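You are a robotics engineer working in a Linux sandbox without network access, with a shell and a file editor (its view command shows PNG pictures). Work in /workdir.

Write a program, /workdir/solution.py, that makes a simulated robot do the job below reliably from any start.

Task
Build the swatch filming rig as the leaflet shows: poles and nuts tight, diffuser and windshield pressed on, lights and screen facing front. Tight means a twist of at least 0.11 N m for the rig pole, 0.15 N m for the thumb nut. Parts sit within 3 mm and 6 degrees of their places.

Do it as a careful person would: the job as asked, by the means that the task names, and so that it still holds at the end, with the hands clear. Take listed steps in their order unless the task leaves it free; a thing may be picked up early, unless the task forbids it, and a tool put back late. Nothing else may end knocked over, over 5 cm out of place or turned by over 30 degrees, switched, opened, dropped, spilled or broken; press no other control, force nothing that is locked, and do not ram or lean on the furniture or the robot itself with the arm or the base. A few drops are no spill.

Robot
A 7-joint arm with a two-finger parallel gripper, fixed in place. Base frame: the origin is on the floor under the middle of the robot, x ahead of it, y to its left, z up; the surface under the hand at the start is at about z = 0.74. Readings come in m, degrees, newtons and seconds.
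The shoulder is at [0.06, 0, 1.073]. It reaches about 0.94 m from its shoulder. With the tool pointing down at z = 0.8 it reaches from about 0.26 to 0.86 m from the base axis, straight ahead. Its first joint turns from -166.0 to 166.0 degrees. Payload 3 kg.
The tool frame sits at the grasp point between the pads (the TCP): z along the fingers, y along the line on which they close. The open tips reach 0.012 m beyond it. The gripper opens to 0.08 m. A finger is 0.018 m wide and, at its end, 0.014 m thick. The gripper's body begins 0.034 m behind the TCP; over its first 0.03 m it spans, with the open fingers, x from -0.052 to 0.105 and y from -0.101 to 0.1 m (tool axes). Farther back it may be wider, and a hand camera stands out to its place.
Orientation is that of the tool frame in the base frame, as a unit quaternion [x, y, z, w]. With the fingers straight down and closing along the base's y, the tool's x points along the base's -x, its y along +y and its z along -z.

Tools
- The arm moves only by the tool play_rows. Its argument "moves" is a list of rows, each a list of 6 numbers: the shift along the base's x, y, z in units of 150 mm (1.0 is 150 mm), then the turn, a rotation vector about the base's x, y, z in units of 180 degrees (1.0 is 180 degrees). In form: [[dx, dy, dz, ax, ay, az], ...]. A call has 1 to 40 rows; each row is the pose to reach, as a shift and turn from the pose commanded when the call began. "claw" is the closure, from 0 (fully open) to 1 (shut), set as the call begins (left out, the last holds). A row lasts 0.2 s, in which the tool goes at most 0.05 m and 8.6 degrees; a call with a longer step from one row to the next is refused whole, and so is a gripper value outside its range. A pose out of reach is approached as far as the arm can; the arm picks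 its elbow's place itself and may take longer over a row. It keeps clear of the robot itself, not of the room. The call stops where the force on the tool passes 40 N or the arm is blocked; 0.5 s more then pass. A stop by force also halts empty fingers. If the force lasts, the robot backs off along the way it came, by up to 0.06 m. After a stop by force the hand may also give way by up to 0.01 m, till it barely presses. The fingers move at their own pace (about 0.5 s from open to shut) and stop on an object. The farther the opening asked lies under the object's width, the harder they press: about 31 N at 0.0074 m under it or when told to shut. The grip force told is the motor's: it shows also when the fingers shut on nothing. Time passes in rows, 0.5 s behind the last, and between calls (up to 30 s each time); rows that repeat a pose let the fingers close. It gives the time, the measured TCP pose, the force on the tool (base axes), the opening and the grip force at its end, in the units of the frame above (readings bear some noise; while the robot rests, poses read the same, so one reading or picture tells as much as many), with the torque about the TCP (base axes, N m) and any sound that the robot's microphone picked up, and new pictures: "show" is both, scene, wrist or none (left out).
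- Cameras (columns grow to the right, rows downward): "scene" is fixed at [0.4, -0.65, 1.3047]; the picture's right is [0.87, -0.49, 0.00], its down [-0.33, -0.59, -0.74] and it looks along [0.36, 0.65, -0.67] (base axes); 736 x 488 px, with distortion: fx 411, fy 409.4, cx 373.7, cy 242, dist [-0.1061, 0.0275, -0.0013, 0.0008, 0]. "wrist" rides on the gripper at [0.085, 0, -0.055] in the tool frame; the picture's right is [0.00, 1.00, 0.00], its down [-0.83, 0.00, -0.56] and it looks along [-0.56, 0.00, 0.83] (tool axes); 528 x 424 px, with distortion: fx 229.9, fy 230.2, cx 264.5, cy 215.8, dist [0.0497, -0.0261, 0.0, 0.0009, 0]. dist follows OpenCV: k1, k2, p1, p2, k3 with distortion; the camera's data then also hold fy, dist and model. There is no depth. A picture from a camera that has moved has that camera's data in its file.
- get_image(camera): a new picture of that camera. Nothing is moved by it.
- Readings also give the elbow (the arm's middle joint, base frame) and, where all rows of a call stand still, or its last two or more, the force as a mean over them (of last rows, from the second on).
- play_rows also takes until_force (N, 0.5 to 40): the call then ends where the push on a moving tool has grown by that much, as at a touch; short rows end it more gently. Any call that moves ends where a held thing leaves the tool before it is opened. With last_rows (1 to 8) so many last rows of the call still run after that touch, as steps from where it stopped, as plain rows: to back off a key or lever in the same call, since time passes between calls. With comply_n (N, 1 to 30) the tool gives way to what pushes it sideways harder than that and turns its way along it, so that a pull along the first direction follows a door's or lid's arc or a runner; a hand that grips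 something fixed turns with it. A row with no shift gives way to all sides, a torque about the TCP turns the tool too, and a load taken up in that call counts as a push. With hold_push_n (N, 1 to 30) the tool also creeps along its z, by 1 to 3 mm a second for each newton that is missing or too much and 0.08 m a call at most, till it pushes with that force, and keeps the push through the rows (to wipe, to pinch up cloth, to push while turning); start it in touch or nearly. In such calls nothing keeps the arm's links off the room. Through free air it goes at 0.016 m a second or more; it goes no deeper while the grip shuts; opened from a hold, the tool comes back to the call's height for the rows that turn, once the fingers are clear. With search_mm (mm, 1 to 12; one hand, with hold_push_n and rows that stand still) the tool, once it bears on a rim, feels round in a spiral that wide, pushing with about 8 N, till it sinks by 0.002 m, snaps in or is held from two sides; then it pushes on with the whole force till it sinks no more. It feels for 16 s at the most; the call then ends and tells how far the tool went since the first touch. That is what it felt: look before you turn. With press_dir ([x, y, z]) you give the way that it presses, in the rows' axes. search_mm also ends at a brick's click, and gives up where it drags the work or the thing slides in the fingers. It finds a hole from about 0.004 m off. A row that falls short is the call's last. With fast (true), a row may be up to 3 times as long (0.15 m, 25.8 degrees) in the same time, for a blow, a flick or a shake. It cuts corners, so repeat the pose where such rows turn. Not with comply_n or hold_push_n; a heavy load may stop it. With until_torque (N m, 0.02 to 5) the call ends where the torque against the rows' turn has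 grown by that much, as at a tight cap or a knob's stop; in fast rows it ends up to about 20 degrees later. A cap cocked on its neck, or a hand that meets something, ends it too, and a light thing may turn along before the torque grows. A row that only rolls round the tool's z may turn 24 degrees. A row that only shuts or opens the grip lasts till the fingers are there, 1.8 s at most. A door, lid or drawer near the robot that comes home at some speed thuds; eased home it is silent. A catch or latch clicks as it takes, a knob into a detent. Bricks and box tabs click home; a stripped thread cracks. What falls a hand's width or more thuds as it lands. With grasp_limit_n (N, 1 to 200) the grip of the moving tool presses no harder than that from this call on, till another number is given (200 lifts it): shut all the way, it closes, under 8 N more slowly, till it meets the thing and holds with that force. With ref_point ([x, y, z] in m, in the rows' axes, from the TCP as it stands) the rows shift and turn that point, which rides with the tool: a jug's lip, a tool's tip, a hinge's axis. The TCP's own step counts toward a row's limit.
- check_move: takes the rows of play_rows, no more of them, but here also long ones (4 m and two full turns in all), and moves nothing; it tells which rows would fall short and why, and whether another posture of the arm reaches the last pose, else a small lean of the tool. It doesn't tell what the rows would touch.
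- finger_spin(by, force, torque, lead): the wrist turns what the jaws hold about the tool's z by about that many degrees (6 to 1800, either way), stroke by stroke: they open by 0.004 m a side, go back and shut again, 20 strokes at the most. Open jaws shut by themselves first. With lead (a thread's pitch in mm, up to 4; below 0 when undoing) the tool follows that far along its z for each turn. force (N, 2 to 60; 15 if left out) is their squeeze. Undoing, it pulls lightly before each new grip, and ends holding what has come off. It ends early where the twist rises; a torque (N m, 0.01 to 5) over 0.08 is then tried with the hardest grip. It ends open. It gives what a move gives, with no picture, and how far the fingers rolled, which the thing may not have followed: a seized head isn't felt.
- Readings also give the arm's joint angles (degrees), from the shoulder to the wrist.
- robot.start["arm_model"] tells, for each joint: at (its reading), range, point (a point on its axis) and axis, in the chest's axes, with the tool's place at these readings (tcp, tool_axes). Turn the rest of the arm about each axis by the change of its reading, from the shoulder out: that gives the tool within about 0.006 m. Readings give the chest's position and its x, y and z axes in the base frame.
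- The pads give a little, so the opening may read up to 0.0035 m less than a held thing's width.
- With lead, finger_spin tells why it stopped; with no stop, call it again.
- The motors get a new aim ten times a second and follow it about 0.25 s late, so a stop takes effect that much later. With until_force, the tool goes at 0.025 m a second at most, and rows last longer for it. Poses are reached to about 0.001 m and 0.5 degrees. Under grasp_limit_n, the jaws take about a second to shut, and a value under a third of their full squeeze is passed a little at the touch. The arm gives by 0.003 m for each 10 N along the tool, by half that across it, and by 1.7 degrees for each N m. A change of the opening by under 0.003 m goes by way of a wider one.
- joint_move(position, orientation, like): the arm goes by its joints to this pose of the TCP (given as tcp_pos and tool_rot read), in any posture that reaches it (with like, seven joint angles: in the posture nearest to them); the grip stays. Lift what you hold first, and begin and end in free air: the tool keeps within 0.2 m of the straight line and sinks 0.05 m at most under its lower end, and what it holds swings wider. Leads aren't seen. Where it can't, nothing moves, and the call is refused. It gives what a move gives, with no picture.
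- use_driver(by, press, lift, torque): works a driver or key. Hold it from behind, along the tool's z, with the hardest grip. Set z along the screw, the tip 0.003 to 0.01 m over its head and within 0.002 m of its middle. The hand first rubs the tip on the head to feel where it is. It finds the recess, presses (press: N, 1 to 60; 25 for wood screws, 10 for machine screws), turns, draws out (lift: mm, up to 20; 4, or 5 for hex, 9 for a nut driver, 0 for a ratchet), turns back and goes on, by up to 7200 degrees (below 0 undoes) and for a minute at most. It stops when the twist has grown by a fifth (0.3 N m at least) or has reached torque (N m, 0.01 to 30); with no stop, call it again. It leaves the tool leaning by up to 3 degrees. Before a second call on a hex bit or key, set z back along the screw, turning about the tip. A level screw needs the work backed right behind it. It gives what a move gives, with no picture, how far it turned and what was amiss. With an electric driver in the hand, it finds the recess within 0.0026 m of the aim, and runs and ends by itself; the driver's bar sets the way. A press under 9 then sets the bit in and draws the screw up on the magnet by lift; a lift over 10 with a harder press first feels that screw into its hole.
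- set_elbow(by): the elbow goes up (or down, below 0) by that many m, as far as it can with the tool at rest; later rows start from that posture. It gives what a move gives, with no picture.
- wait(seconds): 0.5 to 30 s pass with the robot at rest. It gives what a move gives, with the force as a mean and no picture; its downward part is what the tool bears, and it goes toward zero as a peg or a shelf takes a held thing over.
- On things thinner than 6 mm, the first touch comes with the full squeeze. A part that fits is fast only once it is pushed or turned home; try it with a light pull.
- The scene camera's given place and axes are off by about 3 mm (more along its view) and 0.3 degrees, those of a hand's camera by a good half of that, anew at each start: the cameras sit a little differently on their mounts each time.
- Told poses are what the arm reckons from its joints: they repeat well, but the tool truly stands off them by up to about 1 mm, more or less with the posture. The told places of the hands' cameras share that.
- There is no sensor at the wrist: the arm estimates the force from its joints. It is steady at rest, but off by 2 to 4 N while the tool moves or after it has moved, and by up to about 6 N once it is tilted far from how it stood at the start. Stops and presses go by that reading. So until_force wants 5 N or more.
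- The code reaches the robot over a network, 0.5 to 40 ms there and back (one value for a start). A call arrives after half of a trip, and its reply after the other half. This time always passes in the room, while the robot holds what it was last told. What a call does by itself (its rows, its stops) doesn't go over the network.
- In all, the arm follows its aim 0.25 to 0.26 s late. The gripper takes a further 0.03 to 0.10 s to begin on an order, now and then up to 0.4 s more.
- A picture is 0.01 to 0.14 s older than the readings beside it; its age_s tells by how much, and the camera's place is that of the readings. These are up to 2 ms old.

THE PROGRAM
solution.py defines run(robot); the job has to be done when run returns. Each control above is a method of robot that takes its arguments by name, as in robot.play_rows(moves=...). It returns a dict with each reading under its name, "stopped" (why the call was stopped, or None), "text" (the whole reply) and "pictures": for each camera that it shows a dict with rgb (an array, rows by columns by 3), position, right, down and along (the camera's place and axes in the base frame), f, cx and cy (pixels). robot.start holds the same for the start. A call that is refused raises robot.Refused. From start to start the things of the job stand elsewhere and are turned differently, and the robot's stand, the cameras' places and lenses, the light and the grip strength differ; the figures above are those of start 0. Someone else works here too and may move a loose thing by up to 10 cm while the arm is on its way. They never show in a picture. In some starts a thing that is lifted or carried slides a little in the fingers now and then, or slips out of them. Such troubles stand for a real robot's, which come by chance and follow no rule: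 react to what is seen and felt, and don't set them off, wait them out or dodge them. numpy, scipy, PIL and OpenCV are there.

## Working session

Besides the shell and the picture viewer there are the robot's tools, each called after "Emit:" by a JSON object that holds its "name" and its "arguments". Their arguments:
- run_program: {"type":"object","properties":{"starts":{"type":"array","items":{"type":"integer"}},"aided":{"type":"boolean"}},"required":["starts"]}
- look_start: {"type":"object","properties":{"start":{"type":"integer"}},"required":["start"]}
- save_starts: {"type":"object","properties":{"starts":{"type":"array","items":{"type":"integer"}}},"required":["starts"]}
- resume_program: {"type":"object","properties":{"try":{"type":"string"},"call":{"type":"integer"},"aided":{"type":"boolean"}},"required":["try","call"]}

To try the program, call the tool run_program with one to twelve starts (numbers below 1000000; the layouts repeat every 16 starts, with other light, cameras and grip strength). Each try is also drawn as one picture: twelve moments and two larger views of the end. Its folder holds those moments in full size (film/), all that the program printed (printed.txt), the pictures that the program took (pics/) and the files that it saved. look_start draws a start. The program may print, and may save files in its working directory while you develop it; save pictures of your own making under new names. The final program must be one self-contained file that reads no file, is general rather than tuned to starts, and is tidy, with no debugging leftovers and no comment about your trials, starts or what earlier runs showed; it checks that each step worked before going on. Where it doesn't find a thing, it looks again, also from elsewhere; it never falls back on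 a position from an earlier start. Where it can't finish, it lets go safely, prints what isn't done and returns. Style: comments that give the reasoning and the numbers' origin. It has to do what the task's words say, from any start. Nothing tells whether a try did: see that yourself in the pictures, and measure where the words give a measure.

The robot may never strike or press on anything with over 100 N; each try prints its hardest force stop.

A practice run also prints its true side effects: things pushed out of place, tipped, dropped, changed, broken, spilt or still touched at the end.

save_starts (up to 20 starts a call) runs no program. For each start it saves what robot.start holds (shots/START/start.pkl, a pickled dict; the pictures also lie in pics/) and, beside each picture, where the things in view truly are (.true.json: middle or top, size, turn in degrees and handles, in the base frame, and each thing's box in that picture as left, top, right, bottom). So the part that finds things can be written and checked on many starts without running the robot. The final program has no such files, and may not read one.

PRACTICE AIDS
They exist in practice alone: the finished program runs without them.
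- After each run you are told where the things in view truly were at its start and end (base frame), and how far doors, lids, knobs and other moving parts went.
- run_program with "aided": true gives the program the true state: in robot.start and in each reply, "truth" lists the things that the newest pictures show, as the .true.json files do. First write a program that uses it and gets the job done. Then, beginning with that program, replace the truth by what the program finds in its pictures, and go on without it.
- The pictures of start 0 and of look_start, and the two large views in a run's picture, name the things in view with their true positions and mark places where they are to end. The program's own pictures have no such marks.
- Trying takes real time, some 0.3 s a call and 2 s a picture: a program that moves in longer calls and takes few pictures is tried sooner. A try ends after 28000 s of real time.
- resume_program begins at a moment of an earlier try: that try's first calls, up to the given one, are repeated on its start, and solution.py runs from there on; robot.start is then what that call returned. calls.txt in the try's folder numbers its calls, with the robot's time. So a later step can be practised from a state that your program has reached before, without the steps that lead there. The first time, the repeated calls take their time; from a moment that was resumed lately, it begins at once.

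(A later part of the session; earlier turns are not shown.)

Emit:
{"name": "run_program", "arguments": {"starts": [154,159,160,162,163,164,165,166]}}

```text
start 154: the program ran to its end; ended at 1507 s after 637 calls; force stops 0; side effects: none; picture: runs/049_start154/film.png
truly, at the start (base frame, m): rig foot middle [0.512, 0.378, 0.756], turned 120.0 degrees; cross bar middle [0.621, 0.494, 0.748], turned -37.0 degrees; ring light middle [0.453, 0.61, 0.749], turned -45.0 degrees; microphone middle [0.376, 0.317, 0.774], turned -62.0 degrees; fill light middle [0.701, 0.238, 0.781], turned -38.0 degrees; colour filter middle [0.766, 0.397, 0.769], turned -45.0 degrees; shutter remote middle [0.824, 0.322, 0.765], turned -4.0 degrees; battery pack middle [0.806, 0.031, 0.757], turned 57.0 degrees; phone middle [0.872, 0.228, 0.819], turned -57.0 degrees; rig pole middle [0.362, 0.487, 0.789], turned -68.0 degrees; rig pole middle [0.232, 0.563, 0.789], turned -49.0 degrees; thumb nut middle [0.52, 0.175, 0.747], turned -40.0 degrees; thumb nut middle [0.574, 0.159, 0.747], turned -42.0 degrees; diffuser ring middle [0.355, 0.737, 0.745], turned -26.0 degrees; foam windshield middle [0.636, 0.199, 0.757], turned -52.0 degrees
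truly, at the end (base frame, m): rig foot middle [0.511, 0.378, 0.756], turned 120.0 degrees; cross bar middle [0.486, 0.362, 0.847], turned -60.0 degrees; ring light middle [0.487, 0.362, 0.948], turned 120.0 degrees; microphone middle [0.517, 0.31, 0.877], turned 30.0 degrees; fill light middle [0.457, 0.414, 0.878], turned 120.0 degrees; colour filter middle [0.465, 0.419, 0.901], turned 121.0 degrees; shutter remote middle [0.497, 0.462, 0.773], turned -60.0 degrees; battery pack middle [0.495, 0.368, 0.769], turned -60.0 degrees; phone middle [0.546, 0.397, 0.819], turned 120.0 degrees; rig pole middle [0.438, 0.445, 0.814], turned 8.0 degrees; rig pole middle [0.534, 0.281, 0.814], turned -46.0 degrees; thumb nut middle [0.438, 0.445, 0.863], turned 155.0 degrees; thumb nut middle [0.534, 0.281, 0.863], turned 107.0 degrees; diffuser ring middle [0.498, 0.368, 0.99], turned -60.0 degrees; foam windshield middle [0.517, 0.31, 0.905], turned 38.0 degrees
All parts are on the rig.

start 159: the program ran to its end; ended at 1530 s after 652 calls; force stops 0; side effects: none; picture: runs/049_start159/film.png
truly, at the start (base frame, m): rig foot middle [0.431, 0.356, 0.756], turned -107.0 degrees; cross bar middle [0.548, 0.472, 0.748], turned -44.0 degrees; ring light middle [0.389, 0.623, 0.749], turned -45.0 degrees; microphone middle [0.557, 0.191, 0.774], turned 176.0 degrees; fill light middle [0.664, 0.289, 0.781], turned -45.0 degrees; colour filter middle [0.661, 0.469, 0.769], turned -56.0 degrees; shutter remote middle [0.799, 0.268, 0.765], turned 105.0 degrees; battery pack middle [0.793, 0.066, 0.757], turned 163.0 degrees; phone middle [0.845, 0.341, 0.819], turned -68.0 degrees; rig pole middle [0.292, 0.544, 0.789], turned -22.0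 degrees; rig pole middle [0.214, 0.479, 0.789], turned -39.0 degrees; thumb nut middle [0.573, 0.299, 0.747], turned -172.0 degrees; thumb nut middle [0.501, 0.227, 0.747], turned -79.0 degrees; diffuser ring middle [0.318, 0.824, 0.745], turned 97.0 degrees; foam windshield middle [0.752, 0.246, 0.757], turned -65.0 degrees; blue lipstick middle [0.861, 0.013, 0.77], turned -45.0 degrees
truly, at the end (base frame, m): rig foot middle [0.43, 0.356, 0.756], turned -107.0 degrees; cross bar middle [0.459, 0.348, 0.847], turned -107.0 degrees; ring light middle [0.458, 0.349, 0.948], turned -107.0 degrees; fill light middle [0.441, 0.291, 0.878], turned -107.0 degrees; colour filter middle [0.431, 0.294, 0.901], turned 73.0 degrees; shutter remote middle [0.378, 0.289, 0.773], turned 73.0 degrees; battery pack middle [0.449, 0.35, 0.769], turned -107.0 degrees; phone middle [0.391, 0.369, 0.819], turned -107.0 degrees; rig pole middle [0.487, 0.438, 0.814], turned 56.0 degrees; rig pole middle [0.43, 0.256, 0.814], turned -74.0 degrees; thumb nut middle [0.487, 0.438, 0.863], turned 25.0 degrees; thumb nut middle [0.43, 0.256, 0.863], turned -171.0 degrees; diffuser ring middle [0.446, 0.352, 0.99], turned -107.0 degrees; foam windshield middle [0.476, 0.406, 0.905], turned -23.0 degrees
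Trying again: the rig pole slipped out of the grip.
All parts are on the rig.

start 160: the program ran to its end; ended at 1970 s after 820 calls; force stops 3, the hardest at 40 N; side effects: none; picture: runs/049_start160/film.png
truly, at the start (base frame, m): rig foot middle [0.484, 0.002, 0.756], turned 160.0 degrees; cross bar middle [0.73, -0.024, 0.748], turned -115.0 degrees; ring light middle [0.629, 0.201, 0.749], turned -91.0 degrees; microphone middle [0.482, -0.273, 0.774], turned 20.0 degrees; fill light middle [0.616, -0.21, 0.781], turned -90.0 degrees; colour filter middle [0.686, -0.213, 0.769], turned -71.0 degrees; shutter remote middle [0.735, -0.471, 0.765], turned 7.0 degrees; battery pack middle [0.433, -0.336, 0.757], turned 45.0 degrees; phone middle [0.804, -0.289, 0.819], turned -84.0 degrees; rig pole middle [0.493, 0.243, 0.789], turned -57.0 degrees; rig pole middle [0.618, 0.302, 0.789], turned -93.0 degrees; thumb nut middle [0.489, -0.172, 0.747], turned -83.0 degrees; thumb nut middle [0.437, -0.156, 0.747], turned -66.0 degrees; diffuser ring middle [0.801, 0.383, 0.745], turned -57.0 degrees; foam windshield middle [0.638, -0.316, 0.757], turned -106.0 degrees; parts block middle [0.617, -0.182, 0.749], turned -90.0 degrees
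truly, at the end (base frame, m): rig foot middle [0.509, -0.008, 0.756], turned 160.0 degrees; cross bar middle [0.5, -0.036, 0.847], turned 159.0 degrees; ring light middle [0.5, -0.035, 0.948], turned 159.0 degrees; microphone middle [0.556, -0.058, 0.877], turned 156.0 degrees; fill light middle [0.444, -0.014, 0.878], turned 160.0 degrees; colour filter middle [0.447, -0.006, 0.901], turned 159.0 degrees; shutter remote middle [0.445, 0.048, 0.773], turned -19.0 degrees; battery pack middle [0.503, -0.026, 0.769], turned 160.0 degrees; phone middle [0.523, 0.03, 0.819], turned 160.0 degrees; rig pole middle [0.588, -0.069, 0.814], turned 62.0 degrees; rig pole middle [0.41, -0.003, 0.814], turned 39.0 degrees; thumb nut middle [0.41, -0.003, 0.863], turned 65.0 degrees; thumb nut middle [0.588, -0.069, 0.863], turned 15.0 degrees; diffuser ring middle [0.504, -0.024, 0.99], turned -21.0 degrees; foam windshield middle [0.556, -0.058, 0.905], turned 176.0 degrees
Trying again: the battery pack slipped out of the grip.
Trying again: the battery pack slipped out of the grip.
Trying again: the battery pack slipped out of the grip.
Trying again: the rig pole doesn't show as it was thought to stand.
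Trying again: the ring light doesn't show as it was thought to stand.
All parts are on the rig.

start 162: the program ran to its end; ended at 1600 s after 714 calls; force stops 0; side effects: none; picture: runs/049_start162/film.png
truly, at the start (base frame, m): rig foot middle [0.503, 0.347, 0.756], turned 49.0 degrees; cross bar middle [0.65, 0.531, 0.748], turned 113.0 degrees; ring light middle [0.456, 0.649, 0.749], turned -48.0 degrees; microphone middle [0.367, 0.424, 0.774], turned 117.0 degrees; fill light middle [0.695, 0.301, 0.781], turned -46.0 degrees; colour filter middle [0.8, 0.399, 0.769], turned -16.0 degrees; shutter remote middle [0.672, 0.09, 0.765], turned -7.0 degrees; battery pack middle [0.816, 0.096, 0.757], turned -94.0 degrees; phone middle [0.898, 0.339, 0.819], turned -77.0 degrees; rig pole middle [0.332, 0.473, 0.789], turned -6.0 degrees; rig pole middle [0.242, 0.617, 0.789], turned -24.0 degrees; thumb nut middle [0.577, 0.25, 0.747], turned -70.0 degrees; thumb nut middle [0.524, 0.215, 0.747], turned -33.0 degrees; diffuser ring middle [0.381, 0.805, 0.745], turned -110.0 degrees; foam windshield middle [0.643, 0.211, 0.757], turned -18.0 degrees; parts block middle [0.677, 0.322, 0.749], turned -46.0 degrees
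truly, at the end (base frame, m): rig foot middle [0.501, 0.346, 0.756], turned 49.0 degrees; cross bar middle [0.478, 0.366, 0.847], turned 48.0 degrees; ring light middle [0.456, 0.649, 0.749], turned -48.0 degrees; microphone middle [0.367, 0.424, 0.774], turned 117.0 degrees; fill light middle [0.695, 0.301, 0.781], turned -46.0 degrees; colour filter middle [0.8, 0.399, 0.769], turned -16.0 degrees; shutter remote middle [0.672, 0.09, 0.765], turned -7.0 degrees; battery pack middle [0.487, 0.36, 0.769], turned 49.0 degrees; phone middle [0.898, 0.339, 0.819], turned -77.0 degrees; rig pole middle [0.416, 0.295, 0.814], turned -54.0 degrees; rig pole middle [0.541, 0.438, 0.814], turned 45.0 degrees; thumb nut middle [0.577, 0.25, 0.747], turned -70.0 degrees; thumb nut middle [0.416, 0.295, 0.863], turned 47.0 degrees; diffuser ring middle [0.381, 0.805, 0.745], turned -110.0 degrees; foam windshield middle [0.643, 0.211, 0.757], turned -18.0 degrees; parts block middle [0.677, 0.322, 0.749], turned -46.0 degrees
Trying again: the cross bar slipped out of the grip.
Trying again: the cross bar slipped out of the grip.
Trying again: the left nut isn't in its place.
Trying again: the thumb nut is nowhere to be seen.
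Trying again: the thumb nut is nowhere to be seen.
Trying again: the thumb nut is nowhere to be seen.
Trying again: the thumb nut is nowhere to be seen.
Trying again: the thumb nut is nowhere to be seen.
Stopping, as the thumb nut is nowhere to be seen. Not done: left nut, right nut, fill light, microphone, colour filter, windshield, ring light, diffuser, shutter remote, phone.

start 163: the program ran to its end; ended at 1596 s after 669 calls; force stops 3, the hardest at 40 N; side effects: none; picture: runs/049_start163/film.png
truly, at the start (base frame, m): rig foot middle [0.427, -0.122, 0.756], turned 9.0 degrees; cross bar middle [0.705, -0.122, 0.748], turned -97.0 degrees; ring light middle [0.662, 0.095, 0.749], turned -92.0 degrees; microphone middle [0.806, -0.313, 0.774], turned -13.0 degrees; fill light middle [0.611, -0.273, 0.781], turned -106.0 degrees; colour filter middle [0.728, -0.296, 0.769], turned -75.0 degrees; shutter remote middle [0.68, -0.552, 0.765], turned -6.0 degrees; battery pack middle [0.546, -0.552, 0.757], turned -92.0 degrees; phone middle [0.753, -0.406, 0.819], turned -92.0 degrees; rig pole middle [0.512, 0.228, 0.789], turned -59.0 degrees; rig pole middle [0.493, 0.175, 0.789], turned -129.0 degrees; thumb nut middle [0.54, -0.29, 0.747], turned -106.0 degrees; thumb nut middle [0.452, -0.317, 0.747], turned -90.0 degrees; diffuser ring middle [0.695, 0.269, 0.745], turned 17.0 degrees; foam windshield middle [0.595, -0.407, 0.757], turned -80.0 degrees
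truly, at the end (base frame, m): rig foot middle [0.43, -0.143, 0.756], turned 9.0 degrees; cross bar middle [0.424, -0.114, 0.847], turned 9.0 degrees; ring light middle [0.424, -0.115, 0.948], turned 9.0 degrees; microphone middle [0.365, -0.124, 0.877], turned 100.0 degrees; fill light middle [0.484, -0.106, 0.878], turned 9.0 degrees; colour filter middle [0.485, -0.116, 0.901], turned -171.0 degrees; shutter remote middle [0.514, -0.161, 0.773], turned -170.0 degrees; phone middle [0.436, -0.184, 0.819], turned 9.0 degrees; rig pole middle [0.519, -0.099, 0.814], turned -165.0 degrees; rig pole middle [0.331, -0.129, 0.814], turned -26.0 degrees; thumb nut middle [0.519, -0.099, 0.863], turned 113.0 degrees; thumb nut middle [0.331, -0.129, 0.863], turned -64.0 degrees; diffuser ring middle [0.426, -0.128, 0.99], turned 9.0 degrees; foam windshield middle [0.365, -0.124, 0.905], turned -57.0 degrees
Trying again: the rig pole slipped out of the grip.
All parts are on the rig.

start 164: the program ran to its end; ended at 1493 s after 615 calls; force stops 0; side effects: none; picture: runs/049_start164/film.png
truly, at the start (base frame, m): rig foot middle [0.47, 0.153, 0.756], turned -19.0 degrees; cross bar middle [0.543, 0.43, 0.748], turned -154.0 degrees; ring light middle [0.455, 0.565, 0.749], turned -37.0 degrees; microphone middle [0.77, 0.351, 0.774], turned 130.0 degrees; fill light middle [0.702, 0.274, 0.781], turned -62.0 degrees; colour filter middle [0.716, 0.417, 0.769], turned -50.0 degrees; shutter remote middle [0.6, 0.344, 0.765], turned -56.0 degrees; battery pack middle [0.696, 0.044, 0.757], turned -75.0 degrees; phone middle [0.898, 0.299, 0.819], turned -67.0 degrees; rig pole middle [0.282, 0.427, 0.789], turned -30.0 degrees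; rig pole middle [0.303, 0.694, 0.789], turned -76.0 degrees; thumb nut middle [0.592, 0.293, 0.747], turned -68.0 degrees; thumb nut middle [0.607, 0.233, 0.747], turned 92.0 degrees; diffuser ring middle [0.205, 0.558, 0.745], turned -162.0 degrees; foam windshield middle [0.702, 0.135, 0.757], turned 107.0 degrees
truly, at the end (base frame, m): rig foot middle [0.47, 0.153, 0.756], turned -19.0 degrees; cross bar middle [0.479, 0.181, 0.847], turned 161.0 degrees; ring light middle [0.478, 0.179, 0.948], turned -19.0 degrees; microphone middle [0.422, 0.201, 0.877], turned -19.0 degrees; fill light middle [0.536, 0.161, 0.878], turned -19.0 degrees; colour filter middle [0.532, 0.151, 0.901], turned 161.0 degrees; shutter remote middle [0.535, 0.099, 0.773], turned -19.0 degrees; battery pack middle [0.477, 0.172, 0.769], turned -19.0 degrees; phone middle [0.456, 0.115, 0.819], turned -19.0 degrees; rig pole middle [0.389, 0.212, 0.814], turned -15.0 degrees; rig pole middle [0.569, 0.151, 0.814], turned 133.0 degrees; thumb nut middle [0.389, 0.212, 0.863], turned -87.0 degrees; thumb nut middle [0.569, 0.151, 0.863], turned 152.0 degrees; diffuser ring middle [0.474, 0.167, 0.99], turned -19.0 degrees; foam windshield middle [0.422, 0.201, 0.905], turned -78.0 degrees
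Trying again: the rig pole doesn't show as it was thought to stand.
All parts are on the rig.

start 165: the program ran to its end; ended at 1430 s after 574 calls; force stops 0; side effects: none; picture: runs/049_start165/film.png
truly, at the start (base frame, m): rig foot middle [0.459, 0.37, 0.756], turned 80.0 degrees; cross bar middle [0.575, 0.489, 0.748], turned -44.0 degrees; ring light middle [0.415, 0.621, 0.749], turned -45.0 degrees; microphone middle [0.639, 0.493, 0.774], turned 98.0 degrees; fill light middle [0.694, 0.287, 0.781], turned -41.0 degrees; colour filter middle [0.707, 0.382, 0.769], turned -33.0 degrees; shutter remote middle [0.861, 0.223, 0.765], turned -151.0 degrees; battery pack middle [0.56, 0.081, 0.757], turned 30.0 degrees; phone middle [0.793, 0.311, 0.819], turned -38.0 degrees; rig pole middle [0.196, 0.534, 0.789], turned -81.0 degrees; rig pole middle [0.199, 0.691, 0.789], turned -66.0 degrees; thumb nut middle [0.58, 0.247, 0.747], turned -32.0 degrees; thumb nut middle [0.545, 0.207, 0.747], turned 148.0 degrees; diffuser ring middle [0.303, 0.757, 0.745], turned -136.0 degrees; foam windshield middle [0.62, 0.164, 0.757], turned -38.0 degrees; parts block middle [0.674, 0.306, 0.749], turned -41.0 degrees
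truly, at the end (base frame, m): rig foot middle [0.459, 0.37, 0.756], turned 80.0 degrees; cross bar middle [0.43, 0.374, 0.847], turned -100.0 degrees; ring light middle [0.431, 0.374, 0.948], turned 81.0 degrees; microphone middle [0.42, 0.315, 0.877], turned 82.0 degrees; fill light middle [0.442, 0.434, 0.878], turned 81.0 degrees; colour filter middle [0.451, 0.433, 0.901], turned 80.0 degrees; shutter remote middle [0.503, 0.444, 0.773], turned 81.0 degrees; battery pack middle [0.439, 0.373, 0.769], turned 80.0 degrees; phone middle [0.499, 0.363, 0.819], turned 81.0 degrees; rig pole middle [0.446, 0.469, 0.814], turned 154.0 degrees; rig pole middle [0.414, 0.282, 0.814], turned 2.0 degrees; thumb nut middle [0.446, 0.469, 0.863], turned -151.0 degrees; thumb nut middle [0.414, 0.282, 0.863], turned -104.0 degrees; diffuser ring middle [0.443, 0.372, 0.99], turned -99.0 degrees; foam windshield middle [0.42, 0.315, 0.905], turned 102.0 degrees
All parts are on the rig.

start 166: the program ran to its end; ended at 1596 s after 639 calls; force stops 0; side effects: none; picture: runs/049_start166/film.png
truly, at the start (base frame, m): rig foot middle [0.627, -0.055, 0.756], turned -93.0 degrees; cross bar middle [0.739, -0.068, 0.748], turned -96.0 degrees; ring light middle [0.685, 0.181, 0.749], turned -94.0 degrees; microphone middle [0.503, -0.278, 0.774], turned -3.0 degrees; fill light middle [0.618, -0.303, 0.781], turned -120.0 degrees; colour filter middle [0.722, -0.243, 0.769], turned -97.0 degrees; shutter remote middle [0.448, -0.035, 0.765], turned -118.0 degrees; battery pack middle [0.452, -0.343, 0.757], turned 21.0 degrees; phone middle [0.766, -0.35, 0.819], turned -71.0 degrees; rig pole middle [0.487, 0.164, 0.789], turned -77.0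 degrees; rig pole middle [0.52, 0.281, 0.789], turned -111.0 degrees; thumb nut middle [0.474, -0.213, 0.747], turned -83.0 degrees; thumb nut middle [0.55, -0.321, 0.747], turned -67.0 degrees; diffuser ring middle [0.696, 0.379, 0.745], turned -42.0 degrees; foam windshield middle [0.584, -0.369, 0.757], turned -1.0 degrees; parts block middle [0.632, -0.279, 0.749], turned -120.0 degrees
truly, at the end (base frame, m): rig foot middle [0.626, -0.055, 0.756], turned -93.0 degrees; cross bar middle [0.656, -0.056, 0.847], turned 86.0 degrees; ring light middle [0.655, -0.056, 0.948], turned -94.0 degrees; microphone middle [0.66, 0.004, 0.877], turned -88.0 degrees; fill light middle [0.651, -0.116, 0.878], turned -93.0 degrees; colour filter middle [0.642, -0.116, 0.901], turned -93.0 degrees; shutter remote middle [0.591, -0.133, 0.773], turned 87.0 degrees; battery pack middle [0.647, -0.057, 0.769], turned 86.0 degrees; phone middle [0.586, -0.052, 0.819], turned -94.0 degrees; rig pole middle [0.662, 0.038, 0.814], turned -2.0 degrees; rig pole middle [0.651, -0.152, 0.814], turned -157.0 degrees; thumb nut middle [0.662, 0.038, 0.863], turned 20.0 degrees; thumb nut middle [0.651, -0.152, 0.863], turned 94.0 degrees; diffuser ring middle [0.643, -0.056, 0.99], turned -94.0 degrees; foam windshield middle [0.66, 0.004, 0.905], turned -80.0 degrees
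All parts are on the rig.
```

```bash
cd /workdir; grep -n "finger_spin" runs/049_start162/calls.txt | tail -5; n=$(grep "finger_spin" runs/049_start162/calls.txt | tail -1 | cut -d' ' -f1); sed -n "$n,+22p" runs/049_start162/calls.txt | tr '\n' ';'; cat src/c_view.py
```

```text
148:148 430.9 s finger_spin
260:260 649.0 s finger_spin
262:262 697.8 s finger_spin
264:264 747.5 s finger_spin
266:266 760.5 s finger_spin
266 760.5 s finger_spin;267 761.7 s play_rows;268 762.6 s play_rows;269 762.6 s get_image;270 763.6 s play_rows;271 763.6 s get_image;272 766.6 s joint_move;273 766.6 s get_image;274 770.7 s joint_move;275 773.2 s joint_move;276 773.2 s get_image;277 774.6 s joint_move;278 774.6 s get_image;279 777.4 s joint_move;280 779.7 s joint_move;281 779.7 s get_image;282 781.0 s joint_move;283 782.4 s play_rows;284 782.4 s get_image;285 785.4 s joint_move;286 785.4 s get_image;287 788.4 s joint_move;288 788.4 s get_image;

# ----------------------------------------------------------------------------- pictures

class Mount:
    """Where a camera sits on its carrier (the tool or the base): as told, and the error found in that."""

    def __init__(self, picture, carrier):
        told = shift(1000 * np.asarray(picture["position"]))
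        axes = np.array([picture[name] for name in ("right", "down", "along")], float).T
        told[:3, :3] = Rotation.from_matrix(axes).as_matrix()
        self.told, self.error = inv(carrier) @ told, np.eye(4)


class View:
    """One picture. Its place is reckoned from the tool's pose, so that eye and hand share one error."""

    def __init__(self, picture, mount, carrier, covers=()):
        self.mount, self.carrier, self.covers = mount, carrier, list(covers)
        self.focal = np.array([picture["f"], picture.get("fy", picture["f"])])
        self.centre = np.array([picture["cx"], picture["cy"]])
        self.dist = picture.get("dist", np.zeros(5))
        rgb = np.asarray(picture["rgb"], np.float32)
        self.size = np.array(rgb.shape[1::-1])
        few = cv2.blur(rgb, (5, 5))[:2 * len(rgb) // 3:4, ::4].reshape(-1, 3)
        level = few.min(1)
        self.rgb = rgb / np.median(few[level >= np.percentile(level, 70)], 0)

    def tone(self):
        smooth = cv2.GaussianBlur(self.rgb, None, 0.9) + 0.03
        return np.log(np.dstack([smooth.mean(2), smooth[..., :2] / smooth[..., 1:]]))

    def unhidden(self):
        """An image that is 0 at the picture's border and where the hand is in the way, else 1."""
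        return np.pad(1 - self.silhouette(self.covers)[2:-2, 2:-2], 2)

    def from_hand(self):
        """The same picture placed in the tool's frame, in which a held part keeps still."""
        view = copy.copy(self)
        view.carrier, view.covers = np.eye(4), [Body(self.covers[0].shape, np.eye(4))]
        return view

    def silhouette(self, bodies):
        pixels = np.mgrid[1:self.size[0]:3, 1:self.size[1]:3].T.astype(np.float32)
        bent = (pixels.reshape(-1, 1, 2) - self.centre) / self.focal
        rays = cv2.undistortPoints(bent, np.eye(3), np.array(self.dist))
        far = carry(self.pose, 3000 * np.c_[rays[:, 0], np.ones(len(rays))]).reshape(*pixels.shape[:2], 3)
        hit = sum((body.blocks(self.eye, far, 2) for body in bodies), np.zeros(pixels.shape[:2])) > 0
        return cv2.resize(hit.astype(np.float32), self.size)

    @property
    def pose(self):
        return self.carrier @ self.mount.told @ self.mount.error

    @property
    def eye(self):
        return self.pose[:3, 3]

    def project(self, points):
        """Pixels of base-frame points (OpenCV's lens model); far off the picture if out of view."""
        local = carry(inv(self.pose), points)
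        depth = np.maximum(local[..., 2], 1e-3)
        x, y = np.clip(local[..., 0] / depth, -9, 9), np.clip(local[..., 1] / depth, -9, 9)
        k1, k2, p1, p2, k3 = self.dist
        r = x * x + y * y
        gain = 1 + r * (k1 + r * (k2 + r * k3))
        bent = np.stack([x * gain + 2 * p1 * x * y + p2 * (r + 2 * x * x),
                         y * gain + 2 * p2 * x * y + p1 * (r + 2 * y * y)], -1)
        return np.where(r[..., None] < 2.6, bent * self.focal + self.centre, -999).astype(np.float32)

    def sees(self, points, others=(), margin=3):
        pixels = self.project(points)
        seen = ((pixels > margin) & (pixels < self.size - 1 - margin)).all(-1)
        for body in [*self.covers, *others]:
            if seen.any():
                seen[seen] = ~body.blocks(self.eye, points[seen] + 3 * unit(self.eye - points[seen]), 1.2)
        return seen

    def sample(self, points, image):
        return read_off(image, self.project(points))


def read_off(image, pixels):
    values = cv2.remap(image, pixels.reshape(len(pixels), -1, 2), None, cv2.INTER_LINEAR,
                       borderMode=cv2.BORDER_REPLICATE)
    return values.reshape(pixels.shape[:-1] + image.shape[2:])


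class Edges:
    """How the colour changes across a body's strokes, up to reach pixels to either side."""

    STEP = 0.5

    def __init__(self, body, views, others, reach):
        self.offsets = np.arange(-reach, reach + 0.01, self.STEP)
        columns = []
        for index, view in enumerate(views):
            points, across, fade, outer = body.shape.outline(carry(inv(body.pose), view.eye))
            points, across = carry(body.pose, points), across @ body.pose[:3, :3].T
            seen = view.sees(points, [other for other in others if other is not body]).all(1)
            if seen.any():
                points, across = points[seen], across[seen]
                pixel = 1 / np.maximum(norm(view.project(points + across) - view.project(points)).mean(1), 0.05)
                line = points[:, :, None] + across[:, :, None] * np.outer(pixel, self.offsets)[:, None, :, None]
                columns.append((points.mean(1), unit(across.mean(1)), outer[seen], pixel,
                                np.full(len(points), index), view.sample(line, view.rgb).mean(1), fade[seen]))
        self.count = sum(len(column[0]) for column in columns)
        if self.count:
            self.points, self.across, self.outer, self.pixel, self.view, colours, fade = (
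                np.concatenate(column) for column in zip(*columns))
            slope = ndimage.gaussian_filter1d(colours, 0.6 / self.STEP, 1, order=1, mode="nearest")
            steep = norm(slope) / np.sqrt(3)
            least = steep * np.where(fade.any(1), 0.1, 1)[:, None]
            self.slope = np.clip(dot(slope, fade[:, None]), least, steep) / self.STEP

    def strength(self):
        # A step of 2 % of the table's brightness per pixel is about where grain ends.
        return self.slope ** 2 / (self.slope ** 2 + 0.02 ** 2)

    def nearest(self, width):
        """Offset (pixels) and strength of the likeliest step within about width of each stroke."""
        before, here, after = self.slope[:, :-2], self.slope[:, 1:-1], self.slope[:, 2:]
        likely = here * ((here >= before) & (here > after)) * np.exp(-0.5 * (self.offsets[1:-1] / width) ** 2)
        best = (np.arange(self.count), likely.argmax(1))
        bend = np.maximum(2 * here[best] - before[best] - after[best], 1e-9)
        between = np.clip((after[best] - before[best]) / (2 * bend), -0.5, 0.5)
        return self.offsets[1:-1][best[1]] + between * self.STEP, self.strength()[:, 1:-1][best] * (likely[best] > 0)

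    def support(self, moves):
        """How well a step is borne out where each stroke gets to by each of its moves (pixels)."""
        leading = self.slope / (ndimage.maximum_filter1d(self.slope, 13, 1) + 1e-9)
        peaks = self.strength() * np.sqrt(leading) * (self.slope == ndimage.maximum_filter1d(self.slope, 3, 1))
        # A pixel's doubt in the picture, and 0.7 mm in the model.
        doubt = 0.7 + (0.7 / self.pixel[:, None]) ** 2
        near = np.max([np.roll(peaks, lag, 1) * np.exp(-0.5 * (lag * self.STEP) ** 2 / doubt)
                       for lag in range(-6, 7)], 0)
        index = np.rint((moves - self.offsets[0]) / self.STEP).astype(int) + 1
        return np.take_along_axis(np.pad(near, ((0, 0), (1, 1))), np.clip(index, 0, len(self.offsets) + 1), 1)

    def levers(self, about, axes=np.eye(3)):
        """Pixels that each stroke moves per mm of shift and per degree of turn about a point."""
        spin = np.radians(np.cross(self.points - about, self.across))
        return np.hstack([self.across @ axes, spin @ axes]) / self.pixel[:, None]

    def pulls(self, width):
        """Offsets with their weights for least squares."""
        offset, strength = self.nearest(width)
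        return offset, strength * np.where(self.outer, 1, 0.2) / (1 + (2 * offset / width) ** 2) ** 2 / 0.4 ** 2


def fit(bodies, views, slack, others=(), axes=np.eye(3), about=None, widths=(4, 2.5, 1.5, 1.2, 1.0)):
    """Moves bodies as one onto their edges; returns how far they went.

    slack says how far they may be off. Both are 3 shifts and 3 turns along the given axes.
    """
    about = np.mean([body.middle for body in bodies], 0) if about is None else about
    prior = np.diag(1 / np.maximum(np.array(slack, float), 1e-3) ** 2)
    starts, moved = [body.pose for body in bodies], np.zeros(6)
    for width in widths:
        normal, pull = prior.copy(), -prior @ moved
        for view in views:
            sums = np.zeros((6, 7))
            for body in bodies:
                edges = Edges(body, [view], [*bodies, *others], np.ceil(2 * width) + 2)
                if edges.count:
                    offset, weight = edges.pulls(width)
                    levers = edges.levers(about + axes @ moved[:3], axes)
                    sums += levers.T * weight @ np.c_[levers, offset]
            # However many edges a picture has, it tells no more than is known of its camera's pose.
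            doubt = np.repeat([0.15 + norm(view.eye - about) / 1000, 0.07], 3) ** 2
            sums = np.linalg.solve(np.eye(6) + sums[:, :6] * doubt, sums)
            normal, pull = normal + sums[:, :6], pull + sums[:, 6]
        moved += np.linalg.solve(normal, pull)
        for body, start in zip(bodies, starts):
            body.pose = nudged(start, axes @ moved[:3], axes @ moved[3:], about)
    return moved


def peg_turn(microphone, views):
    """By how much the microphone's square peg is turned, in pictures taken from one place.

    The peg is small and shiny, so steps either way count, and all may be off by 2 pixels.
    """
    view, run, half = views[0], spread(-5, 5, 0.5)[:, None], PEG / 2 - 0.2
    points, along = np.r_[half * X + run * Y, half * (X + Y) + (run + 6) * Z], np.repeat([Y, Z], len(run), 0)
    images = [np.sqrt(cv2.GaussianBlur(view.rgb.mean(2), None, 0.7)) for view in views]
    moves = np.mgrid[-2:2.1:0.5, -2:2.1:0.5].reshape(2, -1).T.astype(np.float32)
    barrel = Body(Shape(MICROPHONE.solids[1]), microphone.pose)

    def score(by):
        sides = microphone.pose @ turn(Z, by) @ MICROPHONE.alike
        here, on = (carry_each(sides, these).transpose(0, 2, 1) for these in (points, points + along))
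        hidden = Body(MICROPHONE, sides[0]).blocks(view.eye, here + unit(view.eye - here), -0.4)
        seen = ~hidden & ~barrel.blocks(view.eye, here, 0.8)
        pixels = view.project(here) + moves[:, None, None]
        across = unit(view.project(on) - view.project(here))[..., ::-1] * np.float32([0.7, -0.7])
        steps = seen * [read_off(image, pixels + across) - read_off(image, pixels - across) for image in images]
        edges = (steps / np.hypot(steps, 0.03)).reshape(len(images), len(moves), 8, -1).sum(3)
        return (np.abs(edges).sum((0, 2)) * np.exp(-dot(moves, moves) / 40)).max() / np.sqrt(seen.sum() + 1)

    return max(range(-44, 46, 2), key=score)


def diode_turn(ring, view, expected):
    """By how much the ring light is turned about its axis, as its 36 diodes show; every other one is redder."""
    angles, turns = np.arange(0, 360, 0.5), expected + spread(-10, 10, 0.1)
    points = carry(ring.pose, np.array([50 * turn(Z, by)[:3, 0] for by in angles]) + (RING_FACE + 1) * Z)
    seen = view.sees(points) & ~ring.blocks(view.eye, points, 0)
    if seen.mean() < 0.25:
        return 0.0
    tint, phases = view.sample(points[seen], view.tone)[:, 1:], np.radians(angles[seen] - turns[:, None])
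    colour, red = (values - values.mean() for values in (norm(tint), tint[:, 0]))
    return turns[(np.cos(36 * phases) @ colour - np.cos(18 * phases) @ red).argmax()]


def calibrate(bodies, views, widths=(5, 3, 2, 1.5, 1.0, 1.0)):
    """Corrects the camera's mount, in place, so that resting bodies agree between the views."""
    mount = views[0].mount.error
    for width in widths:
        size = 6 + 6 * len(bodies)
        stiffness = 1 / np.array([2, 2, 3, 0.2, 0.2, 0.2] + [50, 50, 0.5, 0.1, 0.1, 20] * len(bodies)) ** 2
        moved = np.zeros(size)
        moved[:6] = np.r_[mount[:3, 3], rotvec(mount)]
        normal, pull = np.diag(stiffness), np.zeros(size)
        for k, body in enumerate(bodies, 1):
            moved[6 * k + 2:6 * k + 5] = body.pose[2, 3] - TABLE, *np.degrees(np.cross(Z, body.pose[:3, 2]))[:2]
            for view in views:
                edges = Edges(body, [view], bodies, np.ceil(2 * width) + 2)
                if edges.count:
                    offset, weight = edges.pulls(width)
                    levers = np.zeros((edges.count, size))
                    levers[:, :6] = -edges.levers(view.eye, view.pose[:3, :3])
                    levers[:, 6 * k:6 * k + 6] = edges.levers(body.middle)
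                    normal += levers.T * weight @ levers
                    pull += levers.T @ (weight * offset)
        step = np.linalg.solve(normal, pull - stiffness * moved).reshape(-1, 2, 3)
        mount[:] = mount @ shift(step[0, 0]) @ turn(step[0, 1])
        for body, (offset, rotation) in zip(bodies, step[1:]):
            body.pose = nudged(body.pose, offset, rotation, body.middle)
```

```bash
cd /workdir; sed -n 1,190p src/f_find.py
```

```text
# ----------------------------------------------------------------------------- finding things

CELL = 5.0
STAND, REACH = 270.0, 1020.0        # how far the robot's own dark stand reaches, and how far its hand
# Ratings under which a thing counts as gone, and from which as seen and as seen for sure.
GONE, SEEN, SURE = 0.2, 0.36, 0.5
NEARBY = np.mgrid[-4:5:2, -4:5:2, :1].reshape(3, -1).T      # shifts by which a known place may be off


def likeness(tone, *paints):
    misfit = np.min([dot(off, off) for off in ((tone - PAINTS[paint][0]) / PAINTS[paint][1] for paint in paints)], 0)
    return (1 / (1 + misfit ** 3)).astype(np.float32)


def rate(body, views, others, shifts=np.zeros((1, 3))):
    """From 0 to 1, how well the pictures show a body's edges and paints if it is moved by each shift."""
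    others = [other for other in others if other is not body]
    edges = Edges(body, views, others, 6 + np.ceil(norm(shifts).max() / 2))
    if not edges.count:
        return np.zeros(len(shifts))
    weight = np.where(edges.outer, 1, 0.3)
    sharp = weight @ edges.support(edges.across @ shifts.T / edges.pixel[:, None]) / (weight.sum() + 2)
    shape, alike = body.shape, [np.zeros((2, len(shifts)))]
    some = np.flatnonzero(shape.paints)[:150]
    for view in views:
        eye = carry(inv(body.pose), view.eye)
        seen = some[dot(shape.normals[some], unit(eye - shape.points[some])) > 0.35]
        points = carry(body.pose, shape.points[seen] - 0.5 * shape.normals[seen])
        shown = ~shape.blocks(eye, shape.points[seen], -0.3) & view.sees(points, others)
        alike += [likeness(view.sample(points[shown & (shape.paints[seen] == paint), None] + shifts, view.tone), paint)
                  for paint in set(shape.paints[seen[shown]])]
    return sharp * np.sqrt(np.concatenate(alike).mean(0))


def yaw_sector(kind, up):
    """The turn about the vertical after which a resting part looks the same again; 0 if it is round."""
    alike = sum(dot(pose[:3, :3] @ up, up) > 0.999 for pose in kind.alike)
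    return 360 / alike if alike < ROUND else 0


def best_views(body, views, others, count):
    """The views that show most of a body, and from as many sides as may be."""
    points = body.points[:20]
    sights = np.reshape([view.eye - body.middle for view in views], (-1, 3))
    worth = np.array([view.sees(points, others).mean() * view.focal[0] for view in views]) / (norm(sights) + 150)
    chosen = []
    while len(chosen) < count and worth.max(initial=0) > 0:
        chosen.append(views[worth.argmax()])
        worth *= np.minimum(norm(unit(sights) - unit(sights[worth.argmax()])) / 0.5, 1)
    return chosen


class Search:
    """Looks for parts on the table, in several pictures at once."""

    def __init__(self, views, borders, leaflet):
        self.views, self.borders, self.leaflet, self.grid = views, borders, leaflet, table_grid((400, 0), 900)
        self.images = {}

    def painted(self, view, paints):
        """For each pixel, how like the paints it is and whether it counts; the leaflet shows all paints."""
        if (view, paints) not in self.images:
            alike, counts = likeness(view.tone, *paints), view.unhidden * (1 - view.silhouette(self.leaflet))
            if "milky" in paints:
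                # Its tint is hardly other than the table's, but it shows as a band lighter than either side.
                alike *= cv2.morphologyEx(view.tone[..., 0], cv2.MORPH_TOPHAT, np.ones((31, 31))) > 0.1
            self.images[view, paints] = np.dstack([alike * counts, counts])
        return self.images[view, paints]

    def spots(self, part, others):
        """Yields places where the pictures agree on a patch of a part's paint, of about its size."""
        height = np.median(part.points[np.isin(part.shape.paints, part.shape.sought), 2]) - TABLE
        points, size = self.grid + height * Z, min(part.shape.radius, 60)
        alike, shown = sum(view.sample(points, self.painted(view, part.shape.sought)) for view in self.views).T
        allowed = within(self.borders, points, 10) & (norm(points[..., :2]) > STAND) & (norm(points[..., :2]) < REACH)
        share = (alike / (shown + 0.7)).T ** 2 * allowed
        for other in others:
            near = norm(points - other.middle) < other.shape.radius + 8
            share[near] *= other.distance(points[near]) > 8
        patch = ndimage.gaussian_filter(share, size / 3 / CELL) - ndimage.gaussian_filter(share, 1.5 * size / CELL)
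        patch *= allowed
        enough = max(patch.max() / 6, 0.003)
        while patch.max() > enough:
            spot = points[np.unravel_index(patch.argmax(), patch.shape)]
            yield spot * (X + Y)
            patch[norm(points - spot) < max(0.7 * part.shape.radius, 28)] = 0

    def guess(self, shapes, pose, others):
        """The turn and shift of a pose in which the shapes' outlines hold most of their paint, and its score."""
        part = Body(shapes[0], pose)
        # A spot of the diffuser lies on its ring, far from its middle.
        step, reach = max(part.shape.radius / 9, 4), 9 if part.shape is DIFFUSER else 5
        shifts = step * np.mgrid[-reach:reach + 1, -reach:reach + 1, :1].reshape(3, -1).T
        poses = np.array([nudged(pose, 0, yaw * Z, part.middle)
                          for yaw in spread(0, yaw_sector(part.shape, pose[2, :3]), 12)[:-1]])
        views, scores = best_views(part, self.views, others, 6), []
        for shape in shapes:
            points, a, b = shape.edges[:3, ::len(shape.edges[0]) // 40 + 1, 1]
            probes = np.r_[points + 1.2 * step * unit(a + b), (shape.points + 1.2 * step * shape.normals)[:24],
                           (shape.points - 1.5 * shape.normals)[:40]]
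            sums = np.zeros((len(shifts), len(poses), 2, 2))
            for view in views:
                eyes = carry_each(inv(poses), view.eye[None]).transpose(0, 2, 1)
                inside, hidden = (one.blocks(eyes, 2 * probes - eyes, 0) for one in (shape, part.shape))
                sides = np.stack([inside, ~inside], 1) & ((shape is part.shape) | ~hidden[:, None])
                moves = view.project(part.middle + shifts) - view.project(part.middle)
                pixels = view.project(carry_each(poses, probes).transpose(0, 2, 1)) + moves[:, None, None]
                sums += sides.astype(np.float32) @ read_off(self.painted(view, shape.sought), pixels)
            scores.append(sums[..., 0] / (sums[..., 1] + 20) @ [1, -1])
        by, which = np.unravel_index(np.argmax(np.mean(scores, 0)), scores[0].shape)
        return np.mean(scores, 0).max(), shift(shifts[by]) @ poses[which]

    def find(self, kind, others, props):
        """The best sighting of a part that is none of the others: its rating, the part and any holder.

        It is sought on the table, and then on top of the props.
        """
        best, found = 0.0, []
        alike = [other for other in others if set(other.shape.sought) & set(kind.sought)]
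        for on_top, rest in itertools.product([False] + [True] * bool(props), kind.rests):
            if on_top and rest.holder:
                continue
            # Once it is seen for sure, the other ways of resting need only be tried on that spot.
            sure, shapes = best > SURE, [kind] + [rest.holder] * bool(rest.holder)
            pose, beside = kind.resting(rest.up, rest.height + 6 * on_top), alike if on_top else others
            spots = [found[0].middle * (X + Y)] if sure else self.spots(Body(kind, pose), beside)
            for some in itertools.batched(itertools.islice(spots, 10 if on_top else 30), 10):
                guesses = [self.guess(shapes, shift(spot) @ pose, beside) for spot in some]
                guesses = [guess for guess in guesses if on_top or not overlaps(Body(kind, guess[1]), others, 0.25)]
                for _, guess in sorted(guesses, key=lambda guess: -guess[0])[:2]:
                    bodies = [Body(shape, guess) for shape in shapes]
                    views = best_views(bodies[0], self.views, beside, 5)
                    rating = settle_on(bodies[0], views, props) if on_top else settle(bodies, views, others)
                    if rating > best + 0.03 * (sure + on_top) and not overlaps(bodies[0], others, 0.1):
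                        best, found = rating, bodies
                if best > SURE:
                    break
        return best, found


def table_grid(centre, reach):
    steps = np.arange(-reach, reach + 1, CELL)
    return np.dstack(np.meshgrid(centre[0] + steps, centre[1] + steps, [TABLE], indexing="ij"))


def within(borders, points, margin):
    return np.all([points @ normal < offset - margin for normal, offset in [*borders, (-Z, 0)]], 0)


def overlaps(part, others, share):
    points = part.points[:100]
    return any((other.distance(points) < -0.5).mean() > share for other in others
               if norm(other.middle - part.middle) < other.shape.radius + part.shape.radius)


def right_way_up(part, views):
    """A part's pose, turned over if its telltale face proves to be at the other end."""
    kind = part.shape
    depth = (kind.points @ kind.telltale).max()
    band = depth * kind.telltale + np.mgrid[-10:11, -2:3, :1].reshape(3, -1).T * [kind.points[:, 0].max() / 15, 1, 1]

    def evidence(levels):
        # A plain face varies by under 6 %; print makes that over 10 %, and a hole is over 40 % darker than its rim.
        if kind is BATTERY:
            return levels.std() - 0.075
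        return min(levels[:10].mean(), levels[-10:].mean()) - levels[40:65].mean() - 0.2

    def shown(pose):
        points, normal = carry(pose, band), pose[:3, :3] @ kind.telltale
        facing = [unit(view.eye - points[0]) @ normal * view.sees(points).all() for view in views]
        view = views[np.argmax(facing)]
        return evidence(view.sample(points, view.tone)[:, 0]) * (max(facing) > 0.25)

    print("label", shown(part.pose), shown(part.pose @ shift(2 * kind.middle[2] * Z) @ turn(X, 180)))
    return max(part.pose, part.pose @ shift(2 * kind.middle[2] * Z) @ turn(X, 180), key=shown)


def lengthwise(bar, views, others):
    """The bar's pose, shifted along it to where its ends and holes show; a fit heeds little but its long sides."""
    fine = spread(-2, 2, 0.5)[:, None] * X
    poses = [bar.pose @ shift(by * X) for by in range(-40, 41, 4)]
    ratings = np.array([rate(Body(BAR, pose), views, others, fine @ pose[:3, :3].T) for pose in poses])
    which, by = np.unravel_index(ratings.argmax(), ratings.shape)
    return poses[which] @ shift(fine[by])


def settle(bodies, views, others, reach=12, reversed_worth=1.0):
    """Brings a resting part (with its holder) to the shift and turn that rate best; returns the rating.
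```

```bash
cd /workdir; grep "finger_spin" runs/049_start162/calls.txt | tr '\n' ';'; cat > m3.py <<'E'
import sys,cv2,numpy as np
cols=int(sys.argv[1]); run=sys.argv[2].replace('_','_start'); ims=[]
for n in sys.argv[3:]:
    im=cv2.imread(f'runs/{run}/pics/{int(n):03d}_wrist.png'); cv2.putText(im,n,(5,20),0,.6,(0,255,0),2); ims.append(im)
while len(ims)%cols: ims.append(0*ims[0])
cv2.imwrite('pics/a.png',np.vstack([np.hstack(ims[i:i+cols]) for i in range(0,len(ims),cols)]))
E
python3 m3.py 3 049_162 269 271 273 276 278 281
```

```text
115 268.4 s finger_spin;117 316.8 s finger_spin;146 396.1 s finger_spin;148 430.9 s finger_spin;260 649.0 s finger_spin;262 697.8 s finger_spin;264 747.5 s finger_spin;266 760.5 s finger_spin;[ WARN:0@0.012] global loadsave.cpp:275 findDecoder imread_('runs/049_start162/pics/269_wrist.png'): can't open/read file: check file path/integrity
Traceback (most recent call last):
  File "/workdir/m3.py", line 6, in <module>
    cv2.imwrite('pics/a.png',np.vstack([np.hstack(ims[i:i+cols]) for i in range(0,len(ims),cols)]))
                                        ~~~~~~~~~^^^^^^^^^^^^^^^
ValueError: all the input arrays must have same number of dimensions, but the array at index 0 has 1 dimension(s) and the array at index 1 has 3 dimension(s)
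```

View /workdir/pics/a.png

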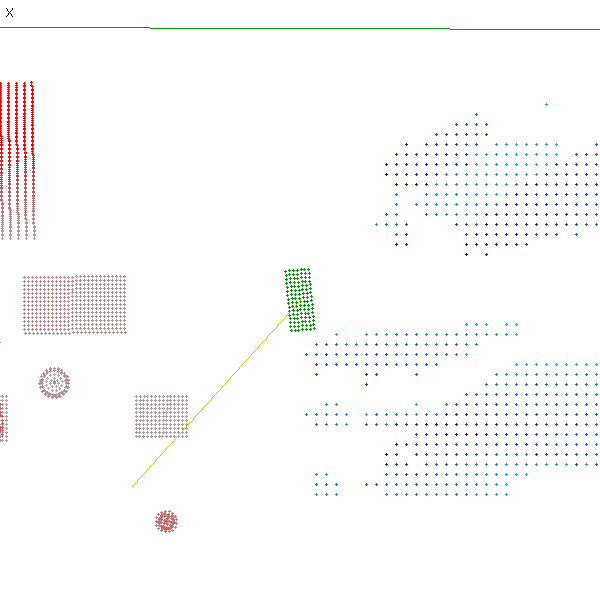

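```bash
cd /workdir; ls runs/049_start162/pics/*.png | sed 's/.*\///; s/_wrist.png//' | tr '\n' ' '; grep -n "PAINTS" -A16 src/a_geom.py src/b_parts.py | head -30; cat runs/049_start162/pics/000_wrist.json | tr -d ' \n'
```

```text
000_scene.png 000 003 006 008 011 014 016 019 021 024 026 029 031 034 036 039 041 043 046 048 051 054 056 059 061 064 069 070 073 077 079 081 084 090 092 101 103 107 108 111 114 116 118 122 131 133 144 146 148 149 152 155 157 159 162 165 167 179 181 183 184 186 189 191 193 197 203 205 207 209 210 213 215 219 224 225 229 237 240 242 245 253 255 263 265 270 271 273 276 278 281 284 288 290 306 308 310 313 315 318 321 323 326 328 330 332 334 336 338 340 342 344 346 348 351 353 355 357 359 361 363 365 367 369 371 374 376 378 380 382 384 386 388 390 392 394 396 398 401 403 405 407 409 411 413 415 417 419 421 423 425 427 430 432 434 436 438 440 442 444 446 448 450 452 454 456 459 461 463 465 467 469 471 473 475 477 479 481 483 485 487 490 492 494 496 498 500 502 504 506 508 510 512 514 516 518 520 522 525 527 529 531 533 535 537 539 541 543 545 547 549 551 553 555 558 560 562 564 566 568 570 572 574 576 578 580 582 584 586 588 590 592 595 597 599 601 603 605 607 609 611 613 615 617 619 621 623 625 627 629 632 634 636 638 640 642 644 646 648 650 652 654 656 658 660 662 664 666 669 671 673 675 677 679 681 683 685 687 689 691 693 695 697 699 701 703 705 707 710 712 714 716 718 720 722 724 726 728 730 732 734 736 738 740 742 744 746 748 751 753 755 757 759 761 763 765 src/a_geom.py:112:PAINTS = {"dark": ((-2.0, 0.02, 0.02), (1.45, 0.2, 0.25)), "metal": ((-0.6, -0.02, -0.025), (0.4, 0.06, 0.06)),
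src/a_geom.py-113-          "milky": ((-0.1, 0.012, 0.042), (0.8, 0.04, 0.032)), "white": ((-0.3, 0.03, 0.068), (0.8, 0.05, 0.042)),
src/a_geom.py-114-          "cream": ((-0.1, 0.04, 0.11), (0.8, 0.07, 0.09)), "wood": ((-0.6, 0.21, 0.34), (0.9, 0.1, 0.15)),
src/a_geom.py-115-          "red": ((-0.8, 1.35, 0.02), (0.9, 0.5, 0.2)), "pink": ((-0.8, 0.58, -0.23), (0.7, 0.2, 0.12)),
src/a_geom.py-116-          "blue": ((-1.0, -0.36, -0.35), (0.7, 0.2, 0.18)), "teal": ((-0.6, -0.28, 0.05), (0.8, 0.18, 0.12)),
src/a_geom.py-117-          "yellow": ((-0.6, 0.2, 0.9), (0.9, 0.13, 0.45)), "orange": ((-0.9, 0.52, 0.95), (0.9, 0.2, 0.5)),
src/a_geom.py-118-          "diodes": ((-0.9, 0.06, 0.3), (0.8, 0.12, 0.3))}
src/a_geom.py-119-# A mix of red, green and blue that rises on stepping off a paint. For the coloured paints it is
src/a_geom.py-120-# blind to grey, and so to shadows.
src/a_geom.py-121-FADES = {"dark": (1, 1, 1), "cream": (-1, -1, -1), "red": (-4, 2, 2), "pink": (-3, 3, 0), "blue": (6, 0, -6),
src/a_geom.py-122-         "yellow": (-1, -1, 2), "orange": (-1.5, 0, 1.5), "teal": (4, -2, -2), "white": (-3, -1, 4), "wood": (-2, 0, 2)}
src/a_geom.py-123-
src/a_geom.py-124-
src/a_geom.py-125-def strokes(count):
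src/a_geom.py-126-    """Fractions of an edge's length, as count strokes."""
src/a_geom.py-127-    return ((np.arange(count * STROKE) + 0.5) / (count * STROKE)).reshape(count, STROKE, 1)
src/a_geom.py-128-
{"position":[0.3526,0.2972,1.1206],"right":[0.0007,1.0,-0.0008],"down":[0.8259,-0.0001,0.5638],"along":[0.5638,-0.001,-0.8259],"f":229.9,"cx":264.5,"cy":215.8,"fy":230.2,"dist":[0.0497,-0.0261,0.0,0.0009,0],"model":"radial","age_s":0.119}
```

```bash
cd /workdir; python3 m3.py 3 049_162 306 308 310 313 315 318
```

```text
(no output)
```

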